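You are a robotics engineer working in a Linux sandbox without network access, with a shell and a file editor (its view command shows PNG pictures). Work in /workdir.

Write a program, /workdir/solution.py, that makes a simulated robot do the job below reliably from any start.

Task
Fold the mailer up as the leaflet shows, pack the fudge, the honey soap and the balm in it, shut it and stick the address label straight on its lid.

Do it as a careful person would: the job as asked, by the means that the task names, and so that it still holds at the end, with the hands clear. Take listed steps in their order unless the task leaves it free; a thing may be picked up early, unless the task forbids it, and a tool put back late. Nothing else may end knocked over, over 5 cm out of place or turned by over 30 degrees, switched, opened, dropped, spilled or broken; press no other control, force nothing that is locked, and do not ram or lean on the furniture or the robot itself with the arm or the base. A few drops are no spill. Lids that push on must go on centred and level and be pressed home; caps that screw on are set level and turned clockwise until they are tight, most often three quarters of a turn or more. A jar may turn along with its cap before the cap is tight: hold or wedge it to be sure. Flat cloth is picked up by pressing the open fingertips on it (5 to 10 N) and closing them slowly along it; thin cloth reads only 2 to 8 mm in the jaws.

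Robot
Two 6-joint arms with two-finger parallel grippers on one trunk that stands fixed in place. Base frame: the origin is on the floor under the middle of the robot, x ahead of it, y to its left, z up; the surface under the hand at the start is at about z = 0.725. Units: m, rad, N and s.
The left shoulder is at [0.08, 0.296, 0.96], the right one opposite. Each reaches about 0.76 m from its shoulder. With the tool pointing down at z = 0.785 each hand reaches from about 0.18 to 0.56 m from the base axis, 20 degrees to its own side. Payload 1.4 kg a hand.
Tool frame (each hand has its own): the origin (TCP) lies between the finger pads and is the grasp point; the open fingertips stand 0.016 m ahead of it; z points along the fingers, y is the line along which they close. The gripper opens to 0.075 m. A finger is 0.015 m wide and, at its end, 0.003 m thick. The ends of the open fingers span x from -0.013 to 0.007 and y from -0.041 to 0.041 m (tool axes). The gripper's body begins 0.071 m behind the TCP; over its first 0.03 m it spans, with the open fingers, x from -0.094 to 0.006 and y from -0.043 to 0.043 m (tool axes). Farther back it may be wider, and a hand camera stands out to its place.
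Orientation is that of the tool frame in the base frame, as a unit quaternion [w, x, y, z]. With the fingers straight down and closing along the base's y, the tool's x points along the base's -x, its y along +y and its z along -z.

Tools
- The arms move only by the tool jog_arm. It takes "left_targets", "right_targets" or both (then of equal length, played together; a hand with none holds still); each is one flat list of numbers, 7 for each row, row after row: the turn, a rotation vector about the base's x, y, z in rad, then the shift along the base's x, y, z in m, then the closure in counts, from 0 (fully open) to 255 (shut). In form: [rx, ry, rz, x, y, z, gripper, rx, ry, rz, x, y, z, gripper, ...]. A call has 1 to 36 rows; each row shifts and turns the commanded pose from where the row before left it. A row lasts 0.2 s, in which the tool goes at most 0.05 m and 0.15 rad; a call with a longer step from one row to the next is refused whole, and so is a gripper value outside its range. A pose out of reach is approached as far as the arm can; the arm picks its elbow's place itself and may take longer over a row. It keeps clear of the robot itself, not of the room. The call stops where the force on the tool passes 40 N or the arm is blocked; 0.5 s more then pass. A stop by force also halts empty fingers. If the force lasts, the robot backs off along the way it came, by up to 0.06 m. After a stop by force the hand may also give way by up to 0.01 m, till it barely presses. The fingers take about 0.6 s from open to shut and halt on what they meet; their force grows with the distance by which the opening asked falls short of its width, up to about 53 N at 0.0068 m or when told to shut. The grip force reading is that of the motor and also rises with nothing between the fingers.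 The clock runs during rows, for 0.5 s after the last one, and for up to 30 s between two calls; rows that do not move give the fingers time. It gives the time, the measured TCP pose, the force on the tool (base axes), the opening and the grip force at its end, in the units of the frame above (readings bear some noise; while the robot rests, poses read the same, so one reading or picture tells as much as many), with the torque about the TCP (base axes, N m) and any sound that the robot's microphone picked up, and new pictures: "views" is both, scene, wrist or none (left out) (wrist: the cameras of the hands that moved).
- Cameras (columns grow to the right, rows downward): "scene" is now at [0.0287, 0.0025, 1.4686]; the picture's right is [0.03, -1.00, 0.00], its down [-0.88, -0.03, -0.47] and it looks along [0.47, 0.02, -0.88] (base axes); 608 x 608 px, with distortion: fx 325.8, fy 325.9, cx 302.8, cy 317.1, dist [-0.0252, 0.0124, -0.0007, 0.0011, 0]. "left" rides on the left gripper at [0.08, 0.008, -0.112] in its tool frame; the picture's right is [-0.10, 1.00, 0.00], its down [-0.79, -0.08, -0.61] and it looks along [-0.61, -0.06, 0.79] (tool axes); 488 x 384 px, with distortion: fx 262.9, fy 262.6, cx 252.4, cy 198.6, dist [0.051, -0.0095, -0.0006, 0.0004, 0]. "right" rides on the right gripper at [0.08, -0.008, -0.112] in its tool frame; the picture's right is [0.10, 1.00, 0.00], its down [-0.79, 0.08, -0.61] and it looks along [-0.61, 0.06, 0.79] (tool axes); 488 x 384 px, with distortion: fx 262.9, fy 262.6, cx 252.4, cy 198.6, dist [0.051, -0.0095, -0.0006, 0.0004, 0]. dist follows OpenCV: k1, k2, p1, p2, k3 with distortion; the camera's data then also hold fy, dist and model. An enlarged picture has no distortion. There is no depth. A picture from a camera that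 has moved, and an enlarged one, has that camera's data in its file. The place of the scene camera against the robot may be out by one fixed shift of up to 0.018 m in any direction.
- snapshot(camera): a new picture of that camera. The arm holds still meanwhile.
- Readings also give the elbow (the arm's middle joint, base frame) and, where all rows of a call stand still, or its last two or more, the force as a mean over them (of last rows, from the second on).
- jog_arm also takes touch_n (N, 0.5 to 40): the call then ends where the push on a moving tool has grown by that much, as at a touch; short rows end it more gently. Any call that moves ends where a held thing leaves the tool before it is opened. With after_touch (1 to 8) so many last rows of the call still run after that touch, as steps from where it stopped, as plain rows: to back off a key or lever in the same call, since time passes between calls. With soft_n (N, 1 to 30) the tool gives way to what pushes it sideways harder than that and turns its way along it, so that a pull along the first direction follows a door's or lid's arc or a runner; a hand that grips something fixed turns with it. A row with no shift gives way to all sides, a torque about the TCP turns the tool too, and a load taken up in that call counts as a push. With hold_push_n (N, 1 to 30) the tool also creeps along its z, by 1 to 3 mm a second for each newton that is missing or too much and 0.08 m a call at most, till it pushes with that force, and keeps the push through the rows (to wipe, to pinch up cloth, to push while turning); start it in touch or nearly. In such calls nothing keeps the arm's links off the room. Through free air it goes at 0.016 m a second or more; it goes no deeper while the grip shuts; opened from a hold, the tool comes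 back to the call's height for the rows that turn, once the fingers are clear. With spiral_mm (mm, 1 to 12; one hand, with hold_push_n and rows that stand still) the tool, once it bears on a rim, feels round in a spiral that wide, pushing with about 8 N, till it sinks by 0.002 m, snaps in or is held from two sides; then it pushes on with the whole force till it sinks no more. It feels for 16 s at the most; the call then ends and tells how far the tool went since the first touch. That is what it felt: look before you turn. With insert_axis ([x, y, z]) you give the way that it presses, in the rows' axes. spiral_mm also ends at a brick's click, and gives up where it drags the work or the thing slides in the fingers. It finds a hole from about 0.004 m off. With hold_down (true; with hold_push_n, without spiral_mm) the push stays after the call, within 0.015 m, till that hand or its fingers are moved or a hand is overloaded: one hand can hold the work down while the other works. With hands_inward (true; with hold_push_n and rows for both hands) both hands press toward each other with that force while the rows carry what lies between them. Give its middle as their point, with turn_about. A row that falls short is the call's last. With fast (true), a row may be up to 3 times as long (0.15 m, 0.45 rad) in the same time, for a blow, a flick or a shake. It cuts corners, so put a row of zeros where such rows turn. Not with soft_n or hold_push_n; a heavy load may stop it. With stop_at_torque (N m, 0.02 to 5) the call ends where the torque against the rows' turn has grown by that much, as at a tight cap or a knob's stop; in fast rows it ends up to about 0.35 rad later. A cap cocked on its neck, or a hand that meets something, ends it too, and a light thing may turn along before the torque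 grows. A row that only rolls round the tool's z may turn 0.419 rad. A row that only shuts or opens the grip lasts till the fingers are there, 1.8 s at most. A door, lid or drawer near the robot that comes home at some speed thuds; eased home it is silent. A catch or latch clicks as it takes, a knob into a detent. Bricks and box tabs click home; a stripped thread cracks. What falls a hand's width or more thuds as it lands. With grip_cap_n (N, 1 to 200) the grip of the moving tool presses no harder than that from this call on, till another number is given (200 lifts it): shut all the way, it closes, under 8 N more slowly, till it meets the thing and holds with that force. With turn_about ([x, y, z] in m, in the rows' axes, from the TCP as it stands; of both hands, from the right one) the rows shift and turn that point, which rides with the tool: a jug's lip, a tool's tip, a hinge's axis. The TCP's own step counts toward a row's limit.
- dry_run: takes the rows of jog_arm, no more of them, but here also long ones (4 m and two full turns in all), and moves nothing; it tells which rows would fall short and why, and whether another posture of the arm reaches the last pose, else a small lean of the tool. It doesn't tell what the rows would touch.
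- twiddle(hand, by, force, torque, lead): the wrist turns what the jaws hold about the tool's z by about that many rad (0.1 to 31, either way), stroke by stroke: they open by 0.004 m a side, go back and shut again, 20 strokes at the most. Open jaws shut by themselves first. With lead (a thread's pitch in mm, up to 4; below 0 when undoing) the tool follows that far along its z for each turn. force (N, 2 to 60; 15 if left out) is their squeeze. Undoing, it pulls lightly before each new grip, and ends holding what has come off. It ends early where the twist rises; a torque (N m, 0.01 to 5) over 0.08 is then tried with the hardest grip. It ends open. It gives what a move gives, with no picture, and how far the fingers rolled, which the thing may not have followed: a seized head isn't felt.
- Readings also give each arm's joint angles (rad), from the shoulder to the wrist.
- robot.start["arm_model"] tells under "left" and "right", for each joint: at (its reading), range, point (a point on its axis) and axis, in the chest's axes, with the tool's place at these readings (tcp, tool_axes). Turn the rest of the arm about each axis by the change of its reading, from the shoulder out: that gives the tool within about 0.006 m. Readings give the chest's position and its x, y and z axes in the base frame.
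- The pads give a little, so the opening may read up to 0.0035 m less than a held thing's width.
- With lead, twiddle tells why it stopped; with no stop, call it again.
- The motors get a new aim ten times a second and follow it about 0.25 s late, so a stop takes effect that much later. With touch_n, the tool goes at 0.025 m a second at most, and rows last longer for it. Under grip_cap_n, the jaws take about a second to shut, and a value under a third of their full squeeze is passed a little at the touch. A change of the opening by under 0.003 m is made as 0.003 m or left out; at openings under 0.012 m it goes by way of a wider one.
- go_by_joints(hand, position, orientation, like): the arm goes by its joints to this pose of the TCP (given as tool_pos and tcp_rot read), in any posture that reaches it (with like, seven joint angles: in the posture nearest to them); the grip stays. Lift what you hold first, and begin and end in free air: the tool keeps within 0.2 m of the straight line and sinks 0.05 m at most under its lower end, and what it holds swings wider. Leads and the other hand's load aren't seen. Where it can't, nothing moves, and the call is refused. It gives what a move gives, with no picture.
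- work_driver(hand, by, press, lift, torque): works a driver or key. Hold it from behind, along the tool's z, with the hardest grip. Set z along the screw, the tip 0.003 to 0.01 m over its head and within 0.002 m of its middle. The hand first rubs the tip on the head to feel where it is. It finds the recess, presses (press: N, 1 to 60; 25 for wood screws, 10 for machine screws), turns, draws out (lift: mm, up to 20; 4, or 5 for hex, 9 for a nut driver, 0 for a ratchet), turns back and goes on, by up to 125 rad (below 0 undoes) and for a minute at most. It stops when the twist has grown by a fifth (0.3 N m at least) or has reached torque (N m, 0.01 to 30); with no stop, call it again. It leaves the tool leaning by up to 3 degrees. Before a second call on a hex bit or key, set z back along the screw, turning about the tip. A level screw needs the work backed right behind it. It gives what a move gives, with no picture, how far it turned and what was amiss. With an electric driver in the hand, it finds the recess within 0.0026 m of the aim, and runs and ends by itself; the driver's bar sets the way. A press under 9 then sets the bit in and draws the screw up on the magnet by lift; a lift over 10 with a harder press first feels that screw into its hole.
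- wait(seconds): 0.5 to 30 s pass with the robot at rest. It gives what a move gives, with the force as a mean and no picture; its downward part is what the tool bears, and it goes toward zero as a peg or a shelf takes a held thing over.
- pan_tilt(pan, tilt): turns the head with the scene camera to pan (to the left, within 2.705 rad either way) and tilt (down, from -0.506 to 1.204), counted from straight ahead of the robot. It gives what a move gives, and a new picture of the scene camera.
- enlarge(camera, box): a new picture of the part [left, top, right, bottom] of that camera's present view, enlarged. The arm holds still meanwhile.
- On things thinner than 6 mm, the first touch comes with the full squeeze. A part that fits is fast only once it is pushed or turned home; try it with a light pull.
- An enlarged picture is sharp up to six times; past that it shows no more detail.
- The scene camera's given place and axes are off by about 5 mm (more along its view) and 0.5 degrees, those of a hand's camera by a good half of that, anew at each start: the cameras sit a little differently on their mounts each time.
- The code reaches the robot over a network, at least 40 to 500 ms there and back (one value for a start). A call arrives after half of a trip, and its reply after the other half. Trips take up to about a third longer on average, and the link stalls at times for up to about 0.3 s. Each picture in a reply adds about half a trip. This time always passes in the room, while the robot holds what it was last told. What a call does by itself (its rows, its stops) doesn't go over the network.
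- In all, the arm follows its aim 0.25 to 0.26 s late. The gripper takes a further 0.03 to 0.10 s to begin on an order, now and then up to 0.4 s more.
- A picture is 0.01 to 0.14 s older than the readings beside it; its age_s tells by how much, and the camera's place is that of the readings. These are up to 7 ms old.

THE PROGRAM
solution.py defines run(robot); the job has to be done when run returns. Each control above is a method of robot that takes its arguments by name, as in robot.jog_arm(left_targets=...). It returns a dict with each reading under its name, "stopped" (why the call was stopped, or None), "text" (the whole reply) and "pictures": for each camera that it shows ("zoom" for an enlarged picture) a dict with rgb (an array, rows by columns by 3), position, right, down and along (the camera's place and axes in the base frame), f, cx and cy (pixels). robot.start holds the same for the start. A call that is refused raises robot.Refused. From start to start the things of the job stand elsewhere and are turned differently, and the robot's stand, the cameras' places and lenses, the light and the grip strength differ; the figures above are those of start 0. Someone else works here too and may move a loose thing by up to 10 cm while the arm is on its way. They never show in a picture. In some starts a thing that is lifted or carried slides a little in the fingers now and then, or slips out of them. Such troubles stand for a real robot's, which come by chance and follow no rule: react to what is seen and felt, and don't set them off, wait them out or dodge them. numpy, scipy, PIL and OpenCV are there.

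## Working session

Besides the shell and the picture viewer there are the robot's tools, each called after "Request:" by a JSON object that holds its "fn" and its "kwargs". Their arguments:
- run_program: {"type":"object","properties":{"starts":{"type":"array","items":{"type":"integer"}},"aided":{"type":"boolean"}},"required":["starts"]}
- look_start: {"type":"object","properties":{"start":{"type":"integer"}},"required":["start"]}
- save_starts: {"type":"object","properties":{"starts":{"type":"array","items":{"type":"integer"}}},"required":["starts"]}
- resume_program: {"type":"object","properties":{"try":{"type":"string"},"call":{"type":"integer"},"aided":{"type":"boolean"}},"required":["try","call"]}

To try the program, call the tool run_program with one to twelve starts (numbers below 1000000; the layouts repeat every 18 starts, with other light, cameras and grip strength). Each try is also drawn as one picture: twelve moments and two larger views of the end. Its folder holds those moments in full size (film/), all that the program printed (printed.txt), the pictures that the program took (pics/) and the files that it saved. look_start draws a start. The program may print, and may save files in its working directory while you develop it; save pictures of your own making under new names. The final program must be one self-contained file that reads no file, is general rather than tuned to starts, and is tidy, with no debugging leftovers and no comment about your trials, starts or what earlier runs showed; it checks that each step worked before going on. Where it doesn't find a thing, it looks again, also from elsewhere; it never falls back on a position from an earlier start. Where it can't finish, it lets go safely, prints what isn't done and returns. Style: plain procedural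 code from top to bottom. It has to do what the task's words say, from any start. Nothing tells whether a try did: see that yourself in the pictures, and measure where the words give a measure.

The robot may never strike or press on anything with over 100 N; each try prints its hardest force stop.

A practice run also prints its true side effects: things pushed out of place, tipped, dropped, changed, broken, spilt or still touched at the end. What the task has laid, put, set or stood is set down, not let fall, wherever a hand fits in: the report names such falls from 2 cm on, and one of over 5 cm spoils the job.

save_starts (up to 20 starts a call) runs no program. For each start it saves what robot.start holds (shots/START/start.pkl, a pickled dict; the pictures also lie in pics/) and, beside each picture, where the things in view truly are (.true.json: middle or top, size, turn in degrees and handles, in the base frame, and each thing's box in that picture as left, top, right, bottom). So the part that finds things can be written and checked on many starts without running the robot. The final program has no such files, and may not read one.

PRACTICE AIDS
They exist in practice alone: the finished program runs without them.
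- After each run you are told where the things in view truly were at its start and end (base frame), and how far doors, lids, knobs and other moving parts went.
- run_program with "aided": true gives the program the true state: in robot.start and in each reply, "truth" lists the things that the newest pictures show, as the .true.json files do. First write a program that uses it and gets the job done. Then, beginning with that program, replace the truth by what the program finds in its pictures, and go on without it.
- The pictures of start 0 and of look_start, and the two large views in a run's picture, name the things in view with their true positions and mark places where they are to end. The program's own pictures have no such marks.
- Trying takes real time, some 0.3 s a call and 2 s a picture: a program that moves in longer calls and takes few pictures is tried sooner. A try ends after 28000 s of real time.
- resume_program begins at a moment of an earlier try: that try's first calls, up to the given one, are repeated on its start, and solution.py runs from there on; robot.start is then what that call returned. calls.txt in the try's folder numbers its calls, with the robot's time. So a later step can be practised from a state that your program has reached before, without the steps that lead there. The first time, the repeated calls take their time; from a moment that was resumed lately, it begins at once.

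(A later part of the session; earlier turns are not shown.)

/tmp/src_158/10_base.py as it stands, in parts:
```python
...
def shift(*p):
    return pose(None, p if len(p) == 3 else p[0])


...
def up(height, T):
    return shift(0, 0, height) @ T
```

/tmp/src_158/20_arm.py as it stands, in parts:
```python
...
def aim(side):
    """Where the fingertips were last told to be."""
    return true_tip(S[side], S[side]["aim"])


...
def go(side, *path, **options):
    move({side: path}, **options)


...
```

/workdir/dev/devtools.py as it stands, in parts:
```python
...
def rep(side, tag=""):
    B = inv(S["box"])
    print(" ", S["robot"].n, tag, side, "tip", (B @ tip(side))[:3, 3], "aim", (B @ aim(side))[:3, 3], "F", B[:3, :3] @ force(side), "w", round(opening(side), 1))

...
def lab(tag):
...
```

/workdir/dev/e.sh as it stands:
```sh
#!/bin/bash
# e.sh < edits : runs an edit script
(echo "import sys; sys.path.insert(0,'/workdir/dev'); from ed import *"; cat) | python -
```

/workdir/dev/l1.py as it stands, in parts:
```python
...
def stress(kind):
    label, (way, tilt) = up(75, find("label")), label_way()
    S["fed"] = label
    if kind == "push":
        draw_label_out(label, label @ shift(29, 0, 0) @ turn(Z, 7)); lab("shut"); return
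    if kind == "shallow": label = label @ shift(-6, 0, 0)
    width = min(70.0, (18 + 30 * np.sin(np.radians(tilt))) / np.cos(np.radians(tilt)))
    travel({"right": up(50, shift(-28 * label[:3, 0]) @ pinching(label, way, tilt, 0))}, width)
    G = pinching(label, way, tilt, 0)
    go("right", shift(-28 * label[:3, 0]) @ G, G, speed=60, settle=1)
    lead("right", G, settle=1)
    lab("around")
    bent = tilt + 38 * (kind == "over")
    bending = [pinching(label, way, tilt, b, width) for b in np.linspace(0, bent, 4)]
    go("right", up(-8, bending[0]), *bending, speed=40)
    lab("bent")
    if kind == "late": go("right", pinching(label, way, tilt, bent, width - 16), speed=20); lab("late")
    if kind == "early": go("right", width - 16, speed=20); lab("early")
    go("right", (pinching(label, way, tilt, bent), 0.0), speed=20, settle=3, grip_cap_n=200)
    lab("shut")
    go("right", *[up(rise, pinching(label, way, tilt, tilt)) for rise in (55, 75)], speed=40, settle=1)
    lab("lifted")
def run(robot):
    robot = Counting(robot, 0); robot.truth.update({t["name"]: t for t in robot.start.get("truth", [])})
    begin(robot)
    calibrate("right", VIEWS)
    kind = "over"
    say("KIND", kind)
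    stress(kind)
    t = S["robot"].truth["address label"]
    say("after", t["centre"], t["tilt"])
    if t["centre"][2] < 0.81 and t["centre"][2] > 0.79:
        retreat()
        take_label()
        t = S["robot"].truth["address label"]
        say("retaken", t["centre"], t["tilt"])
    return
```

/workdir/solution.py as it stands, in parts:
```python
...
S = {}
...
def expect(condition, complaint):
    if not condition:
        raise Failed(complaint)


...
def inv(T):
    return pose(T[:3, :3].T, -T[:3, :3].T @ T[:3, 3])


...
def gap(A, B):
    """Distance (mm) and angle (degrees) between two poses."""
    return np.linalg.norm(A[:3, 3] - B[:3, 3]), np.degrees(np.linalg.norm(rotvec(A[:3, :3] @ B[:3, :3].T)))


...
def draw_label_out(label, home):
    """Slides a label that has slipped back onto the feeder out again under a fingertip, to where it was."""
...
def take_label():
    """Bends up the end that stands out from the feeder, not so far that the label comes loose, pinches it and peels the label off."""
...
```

Request:
{"fn": "run_program", "kwargs": {"starts": [1221,1239,1257], "aided": true}}

```text
start 1221: the program ran to its end; ended at 74 s after 64 calls; force stops 0; side effects: hp label is still touched; picture: runs/162_start1221/film.png
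truly, at the start (base frame, m): mailer middle [0.299, 0.044, 0.726], turned -106.0 degrees; fudge middle [0.525, 0.278, 0.734], turned -86.0 degrees; mailer inside top [0.303, 0.043, 0.728], turned -106.0 degrees; honey soap middle [0.402, 0.307, 0.734], turned -36.0 degrees; balm middle [0.206, 0.425, 0.734], turned 22.0 degrees; address label middle [0.301, -0.318, 0.8], turned -57.0 degrees; mailer left inner wall middle [0.353, 0.231, 0.726], turned to 0.0 degrees (shut 90.0, open 0.0); mailer left wall top middle [0.343, 0.198, 0.726], turned to 0.0 degrees (shut 90.0, open 0.0); mailer right outer wall middle [0.264, -0.076, 0.726], turned to -0.0 degrees (shut 90.0, open 0.0); mailer left outer wall middle [0.334, 0.164, 0.726], turned to -0.0 degrees (shut 90.0, open 0.0); mailer right front ear middle [0.184, -0.042, 0.726], turned to -0.0 degrees (shut 90.0, open 0.0); mailer left front ear middle [0.248, 0.179, 0.726], turned to -0.0 degrees (shut 90.0, open 0.0); mailer front wall middle [0.215, 0.068, 0.726], turned to 0.0 degrees (shut 90.0, open 0.0); mailer right wall top middle [0.254, -0.11, 0.726], turned to 0.0 degrees (shut 90.0, open 0.0); mailer right back ear middle [0.35, -0.09, 0.726], turned to 0.0 degrees (shut 90.0, open 0.0); mailer back wall middle [0.384, 0.02, 0.726], turned to -0.0 degrees (shut 90.0, open 0.0)
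truly, at the end (base frame, m): mailer middle [0.299, 0.044, 0.726], turned -106.0 degrees; fudge middle [0.525, 0.278, 0.734], turned -86.0 degrees; mailer inside top [0.303, 0.043, 0.728], turned -106.0 degrees; honey soap middle [0.402, 0.307, 0.734], turned -36.0 degrees; balm middle [0.206, 0.425, 0.734], turned 22.0 degrees; address label middle [0.293, -0.327, 0.862], turned -58.0 degrees; label feeder middle [0.335, -0.296, 0.762], turned -57.0 degrees; mailer right inner wall middle [0.245, -0.142, 0.726], turned to 0.0 degrees (shut 90.0, open 0.0); mailer right wall top middle [0.254, -0.11, 0.726], turned to 0.0 degrees (shut 90.0, open 0.0); mailer right back ear middle [0.35, -0.09, 0.726], turned to 0.0 degrees (shut 90.0, open 0.0); mailer right outer wall middle [0.264, -0.076, 0.726], turned to -0.0 degrees (shut 90.0, open 0.0); mailer right lid wing middle [0.437, -0.106, 0.726], turned to 0.0 degrees (shut 90.0, open 0.0); mailer right front ear middle [0.184, -0.042, 0.726], turned to -0.0 degrees (shut 90.0, open 0.0); mailer left inner wall middle [0.353, 0.231, 0.726], turned to 0.0 degrees (shut 90.0, open 0.0); mailer left wall top middle [0.343, 0.198, 0.726], turned to 0.0 degrees (shut 90.0, open 0.0); mailer left front ear middle [0.248, 0.179, 0.726], turned to -0.0 degrees (shut 90.0, open 0.0)
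truly, parts that move: mailer left inner wall turns from 90 (shut) to 0 (open) degrees: 0 at the start, 0 to 0 on the way, 0 at the end; mailer left wall top turns from 90 (shut) to 0 (open) degrees: 0 at the start, 0 to 0 on the way, 0 at the end; mailer right outer wall turns from 90 (shut) to 0 (open) degrees: -0 at the start, -0 to -0 on the way, -0 at the end; mailer left outer wall turns from 90 (shut) to 0 (open) degrees: -0 at the start, -0 to -0 on the way, -0 at the end; mailer right front ear turns from 90 (shut) to 0 (open) degrees: -0 at the start, -0 to -0 on the way, -0 at the end; mailer left front ear turns from 90 (shut) to 0 (open) degrees: -0 at the start, -0 to -0 on the way, -0 at the end; mailer front wall turns from 90 (shut) to 0 (open) degrees: 0 at the start, 0 to 0 on the way, 0 at the end; mailer right wall top turns from 90 (shut) to 0 (open) degrees: 0 at the start, 0 to 0 on the way, 0 at the end
KIND over
after [0.301, -0.318, 0.8] 0
retaken [0.293, -0.327, 0.862] 50

start 1239: the program ran to its end; ended at 92 s after 79 calls; force stops 0; side effects: hp label is still touched; picture: runs/162_start1239/film.png
truly, at the start (base frame, m): mailer middle [0.299, 0.044, 0.726], turned -106.0 degrees; fudge middle [0.525, 0.278, 0.734], turned -86.0 degrees; mailer inside top [0.303, 0.043, 0.728], turned -106.0 degrees; honey soap middle [0.402, 0.307, 0.734], turned -36.0 degrees; balm middle [0.206, 0.425, 0.734], turned 22.0 degrees; address label middle [0.301, -0.318, 0.8], turned -57.0 degrees; mailer right outer wall middle [0.264, -0.076, 0.726], turned to -0.0 degrees (shut 90.0, open 0.0); mailer right wall top middle [0.254, -0.11, 0.726], turned to 0.0 degrees (shut 90.0, open 0.0); mailer right front ear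 middle [0.184, -0.042, 0.726], turned to -0.0 degrees (shut 90.0, open 0.0); mailer right back ear middle [0.35, -0.09, 0.726], turned to 0.0 degrees (shut 90.0, open 0.0); mailer right inner wall middle [0.245, -0.142, 0.726], turned to 0.0 degrees (shut 90.0, open 0.0); mailer front wall middle [0.215, 0.068, 0.726], turned to 0.0 degrees (shut 90.0, open 0.0); mailer back wall middle [0.384, 0.02, 0.726], turned to -0.0 degrees (shut 90.0, open 0.0); mailer left inner wall middle [0.353, 0.231, 0.726], turned to 0.0 degrees (shut 90.0, open 0.0); mailer left wall top middle [0.343, 0.198, 0.726], turned to 0.0 degrees (shut 90.0, open 0.0); mailer right lid wing middle [0.437, -0.106, 0.726], turned to 0.0 degrees (shut 90.0, open 0.0)
truly, at the end (base frame, m): mailer middle [0.299, 0.044, 0.726], turned -106.0 degrees; fudge middle [0.525, 0.278, 0.734], turned -86.0 degrees; mailer inside top [0.303, 0.043, 0.728], turned -106.0 degrees; honey soap middle [0.402, 0.307, 0.734], turned -36.0 degrees; balm middle [0.206, 0.425, 0.734], turned 22.0 degrees; address label middle [0.294, -0.326, 0.863], turned -57.0 degrees; label feeder middle [0.335, -0.296, 0.762], turned -57.0 degrees; mailer right inner wall middle [0.245, -0.142, 0.726], turned to 0.0 degrees (shut 90.0, open 0.0); mailer right wall top middle [0.254, -0.11, 0.726], turned to 0.0 degrees (shut 90.0, open 0.0); mailer right back ear middle [0.35, -0.09, 0.726], turned to 0.0 degrees (shut 90.0, open 0.0); mailer right outer wall middle [0.264, -0.076, 0.726], turned to -0.0 degrees (shut 90.0, open 0.0); mailer right lid wing middle [0.437, -0.106, 0.726], turned to 0.0 degrees (shut 90.0, open 0.0); mailer right front ear middle [0.184, -0.042, 0.726], turned to -0.0 degrees (shut 90.0, open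 0.0); mailer left inner wall middle [0.353, 0.231, 0.726], turned to 0.0 degrees (shut 90.0, open 0.0); mailer left wall top middle [0.343, 0.198, 0.726], turned to 0.0 degrees (shut 90.0, open 0.0); mailer left front ear middle [0.248, 0.179, 0.726], turned to -0.0 degrees (shut 90.0, open 0.0)
truly, parts that move: mailer right outer wall turns from 90 (shut) to 0 (open) degrees: -0 at the start, -0 to -0 on the way, -0 at the end; mailer right wall top turns from 90 (shut) to 0 (open) degrees: 0 at the start, 0 to 0 on the way, 0 at the end; mailer right front ear turns from 90 (shut) to 0 (open) degrees: -0 at the start, -0 to -0 on the way, -0 at the end; mailer right back ear turns from 90 (shut) to 0 (open) degrees: 0 at the start, 0 to 0 on the way, 0 at the end; mailer right inner wall turns from 90 (shut) to 0 (open) degrees: 0 at the start, 0 to 0 on the way, 0 at the end; mailer front wall turns from 90 (shut) to 0 (open) degrees: 0 at the start, 0 to 0 on the way, 0 at the end; mailer back wall turns from 90 (shut) to 0 (open) degrees: -0 at the start, -0 to -0 on the way, -0 at the end; mailer left inner wall turns from 90 (shut) to 0 (open) degrees: 0 at the start, 0 to 0 on the way, 0 at the end
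KIND over
after [0.301, -0.318, 0.8] 0
retaken [0.294, -0.326, 0.863] 49

start 1257: the program ran to its end; ended at 72 s after 64 calls; force stops 0; side effects: hp label is still touched; picture: runs/162_start1257/film.png
truly, at the start (base frame, m): mailer middle [0.299, 0.044, 0.726], turned -106.0 degrees; fudge middle [0.525, 0.278, 0.734], turned -86.0 degrees; mailer inside top [0.303, 0.043, 0.728], turned -106.0 degrees; honey soap middle [0.402, 0.307, 0.734], turned -36.0 degrees; balm middle [0.206, 0.425, 0.734], turned 22.0 degrees; address label middle [0.301, -0.318, 0.8], turned -57.0 degrees; mailer right outer wall middle [0.264, -0.076, 0.726], turned to -0.0 degrees (shut 90.0, open 0.0); mailer right wall top middle [0.254, -0.11, 0.726], turned to 0.0 degrees (shut 90.0, open 0.0); mailer right front ear middle [0.184, -0.042, 0.726], turned to -0.0 degrees (shut 90.0, open 0.0); mailer right back ear middle [0.35, -0.09, 0.726], turned to 0.0 degrees (shut 90.0, open 0.0); mailer front wall middle [0.215, 0.068, 0.726], turned to 0.0 degrees (shut 90.0, open 0.0); mailer back wall middle [0.384, 0.02, 0.726], turned to -0.0 degrees (shut 90.0, open 0.0); mailer right inner wall middle [0.245, -0.142, 0.726], turned to 0.0 degrees (shut 90.0, open 0.0); mailer right lid wing middle [0.437, -0.106, 0.726], turned to 0.0 degrees (shut 90.0, open 0.0); mailer lid middle [0.466, -0.004, 0.726], turned to -0.0 degrees (shut 90.0, open 0.0); mailer left outer wall middle [0.334, 0.164, 0.726], turned to -0.0 degrees (shut 90.0, open 0.0)
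truly, at the end (base frame, m): mailer middle [0.299, 0.044, 0.726], turned -106.0 degrees; fudge middle [0.525, 0.278, 0.734], turned -86.0 degrees; mailer inside top [0.303, 0.043, 0.728], turned -106.0 degrees; honey soap middle [0.402, 0.307, 0.734], turned -36.0 degrees; balm middle [0.206, 0.425, 0.734], turned 22.0 degrees; address label middle [0.287, -0.328, 0.861], turned -57.0 degrees; label feeder middle [0.335, -0.296, 0.762], turned -57.0 degrees; mailer right inner wall middle [0.245, -0.142, 0.726], turned to 0.0 degrees (shut 90.0, open 0.0); mailer right wall top middle [0.254, -0.11, 0.726], turned to 0.0 degrees (shut 90.0, open 0.0); mailer right back ear middle [0.35, -0.09, 0.726], turned to 0.0 degrees (shut 90.0, open 0.0); mailer right outer wall middle [0.264, -0.076, 0.726], turned to -0.0 degrees (shut 90.0, open 0.0); mailer right lid wing middle [0.437, -0.106, 0.726], turned to 0.0 degrees (shut 90.0, open 0.0); mailer right front ear middle [0.184, -0.042, 0.726], turned to -0.0 degrees (shut 90.0, open 0.0); mailer left inner wall middle [0.353, 0.231, 0.726], turned to 0.0 degrees (shut 90.0, open 0.0); mailer left wall top middle [0.343, 0.198, 0.726], turned to 0.0 degrees (shut 90.0, open 0.0); mailer left front ear middle [0.248, 0.179, 0.726], turned to -0.0 degrees (shut 90.0, open 0.0)
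truly, parts that move: mailer right outer wall turns from 90 (shut) to 0 (open) degrees: -0 at the start, -0 to -0 on the way, -0 at the end; mailer right wall top turns from 90 (shut) to 0 (open) degrees: 0 at the start, 0 to 0 on the way, 0 at the end; mailer right front ear turns from 90 (shut) to 0 (open) degrees: -0 at the start, -0 to -0 on the way, -0 at the end; mailer right back ear turns from 90 (shut) to 0 (open) degrees: 0 at the start, 0 to 0 on the way, 0 at the end; mailer front wall turns from 90 (shut) to 0 (open) degrees: 0 at the start, 0 to 0 on the way, 0 at the end; mailer back wall turns from 90 (shut) to 0 (open) degrees: -0 at the start, -0 to -0 on the way, -0 at the end; mailer right inner wall turns from 90 (shut) to 0 (open) degrees: 0 at the start, 0 to 0 on the way, 0 at the end; mailer right lid wing turns from 90 (shut) to 0 (open) degrees: 0 at the start, 0 to 0 on the way, 0 at the end
KIND over
after [0.296, -0.321, 0.8] 0
retaken [0.287, -0.328, 0.861] 50
```

```bash
cd /workdir; for s in 1221 1239 1257; do echo $s; grep "LAB\|slipped\|hover" runs/162_start$s/log.txt | sed 's/array//' | cut -c1-140; done
```

```text
1221
   LAB 39 around [-0.2 -0.1  0.2] 55.7 (([ 101.7, -347.4,   75.5]), 49, 0, [0.799, 0.801])
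   LAB 41 bent [-1.2 -0.3 -1. ] 55.7 (([ 110.1, -336.7,   89.5]), 49, 0, [0.8, 0.827])
   LAB 43 shut [ 0.7 -1.4 -0.7] 0.0 (([ 111. , -336.4,   87.5]), 49, 0, [0.8, 0.824])
   LAB 45 lifted [ 0.8  0.  -2.5] 0.0 (([ 101.7, -347.4,   75.5]), 49, 0, [0.799, 0.801])
   slipped [0.4 0.2 0. ] 7.764949413439877e-15
   hover label 0.82 [-4.5 -0.2  5.4] 0.0 (30, 1) 45 0
   LAB 58 around [0.4 1.1 0.4] 56.0 (([ 101.7, -347.4,   75.5]), 49, 0, [0.799, 0.801])
   LAB 60 bent [-1.6 -1.3 -1.9] 56.0 (([ 102.7, -347.1,   80.5]), 49, 0, [0.8, 0.81])
   LAB 62 shut [-0.2  2.4  4. ] 0.3 (([ 104.3, -345.6,   85.5]), 48, 1, [0.8, 0.821])
   LAB 64 lifted [-0.3 -0.3 -1.3] 0.3 (([  96.5, -358.3,  137.5]), 48, 50, [0.83, 0.894])
1239
   LAB 51 around [ 1.5 -2.2 -2.6] 55.0 (([ 101.7, -347.4,   75.5]), 49, 0, [0.799, 0.801])
   LAB 53 bent [ 0.2 -1.3 -2.1] 55.0 (([ 110.1, -336.7,   88.5]), 49, 0, [0.8, 0.826])
   LAB 55 shut [1.  0.7 1. ] 0.0 (([ 111. , -336.4,   87.5]), 49, 0, [0.8, 0.824])
   LAB 57 lifted [ 0.1  0.3 -1.9] 0.0 (([ 101.7, -347.4,   75.5]), 49, 0, [0.8, 0.801])
   slipped [-0.3 -0.   0. ] -8.402035745512456e-16
   hover label 0.83 [-5.1 -0.4  5.9] 0.0 (30, 1) 45 0
   LAB 73 around [ 1.8 -2.  -2.5] 55.4 (([ 101.7, -347.4,   75.5]), 49, 0, [0.8, 0.801])
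   LAB 75 bent [-1.4 -3.6 -2.1] 55.7 (([ 102.7, -347.1,   81.5]), 49, 0, [0.8, 0.811])
   LAB 77 shut [1.5 1.3 3.1] 0.2 (([ 104.3, -345.6,   85.5]), 48, 1, [0.8, 0.82])
   LAB 79 lifted [ 0.6 -0.2 -2. ] 0.2 (([  97.2, -357. ,  138.5]), 49, 49, [0.831, 0.895])
1257
   LAB 39 around [ 0.7 -0.4  1.7] 55.2 (([ 101.7, -347.4,   75.5]), 49, 0, [0.799, 0.801])
   LAB 41 bent [ 0.2 -0.7 -2.7] 55.2 (([ 111. , -336.4,   88.5]), 49, 0, [0.8, 0.827])
   LAB 43 shut [1.1 0.4 2.9] 0.0 (([ 106.1, -341. ,   86.5]), 50, 0, [0.8, 0.821])
   LAB 45 lifted [ 0.9 -0.6 -1.3] 0.0 (([  97.7, -351.7,   75.5]), 50, 0, [0.799, 0.801])
   slipped [-5.8  1.1  0. ] 0.5999999999999986
   hover label 0.79 [-5.5 -0.9  6.3] 0.3 (30, 1) 45 0
   LAB 58 around [-1.3  1.5  1. ] 55.6 (([  97.7, -351.7,   75.5]), 50, 0, [0.799, 0.801])
   LAB 60 bent [-0.6 -1.6 -1.3] 55.6 (([  97.4, -350.7,   80.5]), 50, 0, [0.8, 0.81])
   LAB 62 shut [ 1.6 -1.2 -1.6] 0.4 (([  92.5, -355.3,   89.5]), 49, 40, [0.796, 0.832])
   LAB 64 lifted [ 0.6  0.5 -2. ] 0.4 (([  91. , -360.9,  136.5]), 49, 50, [0.829, 0.894])
```

```bash
cd /workdir && dev/e.sh <<'E'
rep('''from the feeder, not so far that the label comes loose, pinches it''','''from the feeder, pinches it''')
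E
python - <<'E'
s=open('/workdir/dev/l1.py').read()
s=s.replace('kind = "over"','kind = "shove"').replace('''    lab("shut")
    go("right", *[up(rise''','''    lab("shut")
    if kind == "shove":
        go("right", up(6, shift(27 * label[:3, 0]) @ aim("right")), speed=30, settle=1); lab("shut")
        go("right", 6.0, settle=2)
        go("right", shift(-45 * label[:3, 0]) @ aim("right"), speed=240, settle=2); lab("shut")
        return
    go("right", *[up(rise''')
open('/workdir/dev/l1.py','w').write(s)
E
python dev/build.py l1
```

```text
(no output)
```

Request:
{"fn": "run_program", "kwargs": {"starts": [1275,1293], "aided": true}}

```text
start 1275: the program crashed; ended at 120 s after 74 calls; force stops 1, the hardest at 40 N; side effects: none; picture: runs/163_start1275/film.png
truly, at the start (base frame, m): mailer middle [0.299, 0.044, 0.726], turned -106.0 degrees; fudge middle [0.525, 0.278, 0.734], turned -86.0 degrees; mailer inside top [0.303, 0.043, 0.728], turned -106.0 degrees; honey soap middle [0.402, 0.307, 0.734], turned -36.0 degrees; balm middle [0.206, 0.425, 0.734], turned 22.0 degrees; address label middle [0.301, -0.318, 0.8], turned -57.0 degrees; mailer right outer wall middle [0.264, -0.076, 0.726], turned to -0.0 degrees (shut 90.0, open 0.0); mailer front wall middle [0.215, 0.068, 0.726], turned to 0.0 degrees (shut 90.0, open 0.0); mailer right front ear middle [0.184, -0.042, 0.726], turned to -0.0 degrees (shut 90.0, open 0.0); mailer right wall top middle [0.254, -0.11, 0.726], turned to 0.0 degrees (shut 90.0, open 0.0); mailer back wall middle [0.384, 0.02, 0.726], turned to -0.0 degrees (shut 90.0, open 0.0); mailer right back ear middle [0.35, -0.09, 0.726], turned to 0.0 degrees (shut 90.0, open 0.0); mailer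 right inner wall middle [0.245, -0.142, 0.726], turned to 0.0 degrees (shut 90.0, open 0.0); mailer left outer wall middle [0.334, 0.164, 0.726], turned to -0.0 degrees (shut 90.0, open 0.0); mailer left front ear middle [0.248, 0.179, 0.726], turned to -0.0 degrees (shut 90.0, open 0.0); mailer lid middle [0.466, -0.004, 0.726], turned to -0.0 degrees (shut 90.0, open 0.0)
truly, at the end (base frame, m): mailer middle [0.299, 0.044, 0.726], turned -106.0 degrees; fudge middle [0.525, 0.278, 0.734], turned -86.0 degrees; mailer inside top [0.303, 0.043, 0.728], turned -106.0 degrees; honey soap middle [0.402, 0.307, 0.734], turned -36.0 degrees; balm middle [0.206, 0.425, 0.734], turned 22.0 degrees; address label middle [0.325, -0.301, 0.801], turned -56.0 degrees; label feeder middle [0.338, -0.293, 0.762], turned -56.0 degrees; mailer right inner wall middle [0.245, -0.142, 0.726], turned to 0.0 degrees (shut 90.0, open 0.0); mailer right wall top middle [0.254, -0.11, 0.726], turned to 0.0 degrees (shut 90.0, open 0.0); mailer right back ear middle [0.35, -0.09, 0.726], turned to 0.0 degrees (shut 90.0, open 0.0); mailer right outer wall middle [0.264, -0.076, 0.726], turned to -0.0 degrees (shut 90.0, open 0.0); mailer right lid wing middle [0.437, -0.106, 0.726], turned to 0.0 degrees (shut 90.0, open 0.0); mailer right front ear middle [0.184, -0.042, 0.726], turned to -0.0 degrees (shut 90.0, open 0.0); mailer left inner wall middle [0.353, 0.231, 0.726], turned to 0.0 degrees (shut 90.0, open 0.0); mailer back wall middle [0.384, 0.02, 0.726], turned to -0.0 degrees (shut 90.0, open 0.0); mailer left wall top middle [0.343, 0.198, 0.726], turned to 0.0 degrees (shut 90.0, open 0.0)
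truly, parts that move: mailer right outer wall turns from 90 (shut) to 0 (open) degrees: -0 at the start, -0 to -0 on the way, -0 at the end; mailer front wall turns from 90 (shut) to 0 (open) degrees: 0 at the start, 0 to 0 on the way, 0 at the end; mailer right front ear turns from 90 (shut) to 0 (open) degrees: -0 at the start, -0 to -0 on the way, -0 at the end; mailer right wall top turns from 90 (shut) to 0 (open) degrees: 0 at the start, 0 to 0 on the way, 0 at the end; mailer back wall turns from 90 (shut) to 0 (open) degrees: -0 at the start, -0 to -0 on the way, -0 at the end; mailer right back ear turns from 90 (shut) to 0 (open) degrees: 0 at the start, 0 to 0 on the way, 0 at the end; mailer right inner wall turns from 90 (shut) to 0 (open) degrees: 0 at the start, 0 to 0 on the way, 0 at the end; mailer left outer wall turns from 90 (shut) to 0 (open) degrees: -0 at the start, -0 to -0 on the way, -0 at the end
KIND shove
after [0.321, -0.303, 0.801] 2
Traceback (most recent call last):
  File "solution.py", line 2582, in run
    take_label()
    ~~~~~~~~~~^^
  File "solution.py", line 2095, in take_label
    go("right", (pinching(label, way, tilt, bent), 0.0), speed=12, settle=3, grip_cap_n=200)
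    ~~^^^^^^^^^^^^^^^^^^^^^^^^^^^^^^^^^^^^^^^^^^^^^^^^^^^^^^^^^^^^^^^^^^^^^^^^^^^^^^^^^^^^^^
  File "solution.py", line 308, in go
    move({side: path}, **options)
    ~~~~^^^^^^^^^^^^^^^^^^^^^^^^^
  File "solution.py", line 303, in move
    expect("left the tool" in reply["stopped"] and stops < 3 and not S["left"]["load"], reply["stopped"])
    ~~~~~~^^^^^^^^^^^^^^^^^^^^^^^^^^^^^^^^^^^^^^^^^^^^^^^^^^^^^^^^^^^^^^^^^^^^^^^^^^^^^^^^^^^^^^^^^^^^^^^
  File "solution.py", line 33, in expect
    raise Failed(complaint)
<run_path>.Failed: stopped in row 13 (right hand): the force on the tool passed its limit at 40 N (the readings are from after the stop); the commanded pose is now the measured one

start 1293: the program ran to its end; ended at 59 s after 48 calls; force stops 0; side effects: hp label is still touched; picture: runs/163_start1293/film.png
truly, at the start (base frame, m): mailer middle [0.299, 0.044, 0.726], turned -106.0 degrees; fudge middle [0.525, 0.278, 0.734], turned -86.0 degrees; mailer inside top [0.303, 0.043, 0.728], turned -106.0 degrees; honey soap middle [0.402, 0.307, 0.734], turned -36.0 degrees; balm middle [0.206, 0.425, 0.734], turned 22.0 degrees; address label middle [0.301, -0.318, 0.8], turned -57.0 degrees; mailer right outer wall middle [0.264, -0.076, 0.726], turned to -0.0 degrees (shut 90.0, open 0.0); mailer right wall top middle [0.254, -0.11, 0.726], turned to 0.0 degrees (shut 90.0, open 0.0); mailer right front ear middle [0.184, -0.042, 0.726], turned to -0.0 degrees (shut 90.0, open 0.0); mailer right back ear middle [0.35, -0.09, 0.726], turned to 0.0 degrees (shut 90.0, open 0.0); mailer front wall middle [0.215, 0.068, 0.726], turned to 0.0 degrees (shut 90.0, open 0.0); mailer back wall middle [0.384, 0.02, 0.726],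 turned to -0.0 degrees (shut 90.0, open 0.0); mailer right inner wall middle [0.245, -0.142, 0.726], turned to 0.0 degrees (shut 90.0, open 0.0); mailer left inner wall middle [0.353, 0.231, 0.726], turned to 0.0 degrees (shut 90.0, open 0.0); mailer left wall top middle [0.343, 0.198, 0.726], turned to 0.0 degrees (shut 90.0, open 0.0); mailer right lid wing middle [0.437, -0.106, 0.726], turned to 0.0 degrees (shut 90.0, open 0.0)
truly, at the end (base frame, m): mailer middle [0.299, 0.044, 0.726], turned -106.0 degrees; fudge middle [0.525, 0.278, 0.734], turned -86.0 degrees; mailer inside top [0.303, 0.043, 0.728], turned -106.0 degrees; honey soap middle [0.402, 0.307, 0.734], turned -36.0 degrees; balm middle [0.206, 0.425, 0.734], turned 22.0 degrees; address label middle [0.284, -0.328, 0.815], turned -58.0 degrees; label feeder middle [0.335, -0.296, 0.762], turned -57.0 degrees; mailer right inner wall middle [0.245, -0.142, 0.726], turned to 0.0 degrees (shut 90.0, open 0.0); mailer right wall top middle [0.254, -0.11, 0.726], turned to 0.0 degrees (shut 90.0, open 0.0); mailer right back ear middle [0.35, -0.09, 0.726], turned to 0.0 degrees (shut 90.0, open 0.0); mailer right outer wall middle [0.264, -0.076, 0.726], turned to -0.0 degrees (shut 90.0, open 0.0); mailer right lid wing middle [0.437, -0.106, 0.726], turned to 0.0 degrees (shut 90.0, open 0.0); mailer right front ear middle [0.184, -0.042, 0.726], turned to -0.0 degrees (shut 90.0, open 0.0); mailer left inner wall middle [0.353, 0.231, 0.726], turned to 0.0 degrees (shut 90.0, open 0.0); mailer left wall top middle [0.343, 0.198, 0.726], turned to 0.0 degrees (shut 90.0, open 0.0); mailer left front ear middle [0.248, 0.179, 0.726], turned to -0.0 degrees (shut 90.0, open 0.0)
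truly, parts that move: mailer right outer wall turns from 90 (shut) to 0 (open) degrees: -0 at the start, -0 to -0 on the way, -0 at the end; mailer right wall top turns from 90 (shut) to 0 (open) degrees: 0 at the start, 0 to 0 on the way, 0 at the end; mailer right front ear turns from 90 (shut) to 0 (open) degrees: -0 at the start, -0 to -0 on the way, -0 at the end; mailer right back ear turns from 90 (shut) to 0 (open) degrees: 0 at the start, 0 to 0 on the way, 0 at the end; mailer front wall turns from 90 (shut) to 0 (open) degrees: 0 at the start, 0 to 0 on the way, 0 at the end; mailer back wall turns from 90 (shut) to 0 (open) degrees: -0 at the start, -0 to -0 on the way, -0 at the end; mailer right inner wall turns from 90 (shut) to 0 (open) degrees: 0 at the start, 0 to 0 on the way, 0 at the end; mailer left inner wall turns from 90 (shut) to 0 (open) degrees: 0 at the start, 0 to 0 on the way, 0 at the end
KIND shove
after [0.284, -0.328, 0.815] 16
```

```bash
cd /workdir; for s in 1275 1293; do echo $s; grep "LAB\|slipped\|hover" runs/163_start$s/log.txt | sed 's/array//' | cut -c1-140; done
```

```text
1275
   LAB 39 around [ 0.   0.2 -2.3] 55.4 (([ 101.7, -347.4,   75.5]), 49, 0, [0.799, 0.801])
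   LAB 41 bent [-0.6 -1.4 -1.4] 55.4 (([ 103.4, -345.9,   83.5]), 49, 0, [0.8, 0.816])
   LAB 43 shut [1.3 1.3 1.3] 0.3 (([ 105.4, -342.2,   85.5]), 50, 3, [0.8, 0.82])
   LAB 45 shut [-0.3 -2.  -1.5] 0.3 (([ 119.1, -324.7,   87.5]), 50, 5, [0.8, 0.823])
   LAB 48 shut [-0.3 -0.4  0.1] 6.7 (([ 116.8, -327.5,   76.5]), 50, 2, [0.8, 0.802])
   slipped [24.8  1.2  0. ] 0.900000000000004
   hover label 0.84 [-2.   1.   2.8] 0.6 (30, 1) 45 0
   LAB 71 around [-0.2  0.4 -0.9] 55.0 (([ 117.1, -328.5,   76.5]), 50, 2, [0.8, 0.802])
   LAB 73 bent [-2.7 -1.8 -8.9] 55.7 (([ 117.1, -328.5,   76.5]), 50, 2, [0.8, 0.802])
1293
   LAB 39 around [ 0.4 -1.1 -0.7] 55.0 (([ 101.7, -347.4,   75.5]), 49, 0, [0.799, 0.801])
   LAB 41 bent [-0.8 -1.1 -1.5] 55.0 (([ 103.4, -345.9,   83.5]), 49, 0, [0.8, 0.816])
   LAB 43 shut [0.7 0.9 1.1] 0.2 (([ 101.4, -346.5,   87.5]), 49, 8, [0.8, 0.824])
   LAB 45 shut [-0.3 -1.7 -0.7] 0.2 (([ 114.6, -327.1,   89.5]), 50, 14, [0.8, 0.828])
   LAB 48 shut [0.5 0.4 0.7] 6.8 (([  88.1, -361.7,   90.5]), 48, 16, [0.8, 0.83])
```

```bash
cd /workdir && dev/e.sh <<'E'
cut('def draw_label_out(label, home):','def take_label():','')
cut('''    if S["fed"] is not None:''','''    for _ in range(4):
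        label, (way, tilt)''','')
rep('''        width = min(70.0, (18 + 30''','''        if S["fed"] is not None and gap(S["fed"], label)[0] < 45:
            expect((inv(S["fed"]) @ label)[0, 3] < 8, "the label has slipped back onto the feeder")
        width = min(70.0, (18 + 30''')
E
python dev/build.py final && awk 'length>150' solution.py | cut -c1-80; grep -n "^def take_label" -A32 solution.py | cut -c1-160; cp solution.py /tmp/final_164.py; rm -rf /tmp/src_164; cp -r src /tmp/src_164
```

```text
1976:def take_label():
1977-    """Bends up the end that stands out from the feeder, pinches it and peels the label off."""
1978-    before = None
1979-    for _ in range(4):
1980-        label, (way, tilt) = up(75, find("label")), label_way()
1981-        if S["fed"] is not None and gap(S["fed"], label)[0] < 45:
1982-            expect((inv(S["fed"]) @ label)[0, 3] < 8, "the label has slipped back onto the feeder")
1983-        width = min(70.0, (18 + 30 * np.sin(np.radians(tilt))) / np.cos(np.radians(tilt)))
1984-        travel({"right": up(50, shift(-28 * label[:3, 0]) @ pinching(label, way, tilt, 0))}, width)
1985-        view = snapshot("right")
1986-        quality, seen = fit_thing(view, "label", S["seen"]["label"], (2, 1, 0.4))
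1987-        if (quality > 0.45 and max(gap(label, up(75, seen))) < 10) or (quality > 0.15 and before is not None and max(gap(label, before)) < 2):
1988-            break
1989-        before = label
1990-        park("right")
1991-    else:
1992-        raise Failed("the label is not where it was seen")
1993-    G, S["fed"] = pinching(label, way, tilt, 0), label if S["fed"] is None else S["fed"]
1994-    go("right", shift(-28 * label[:3, 0]) @ G, G, speed=60, settle=1)
1995-    lead("right", G, settle=1)
1996-    bent = min(tilt, 30)
1997-    bending = [pinching(label, way, tilt, angle, width) for angle in np.linspace(0, bent, 4)]
1998-    go("right", up(-8, bending[0]), *bending, speed=40)
1999-    S["way"] = way
2000-    go("right", (pinching(label, way, tilt, bent), 0.0), speed=12, settle=3, grip_cap_n=200)
2001-    expect_grip("right", 0, 2.5, "label")
2002-    go("right", *[up(rise, pinching(label, way, tilt, bent)) for rise in (60, 80)], speed=40, settle=1)
2003-
2004-
2005-def slide_in_hand(T, name, hinge=None):
2006-    """How far the held label, which should be at T, has slid aside and turned in the fingers, going by the named part of it."""
2007-    if not S["robot"]:
2008-        return np.eye(4)
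```

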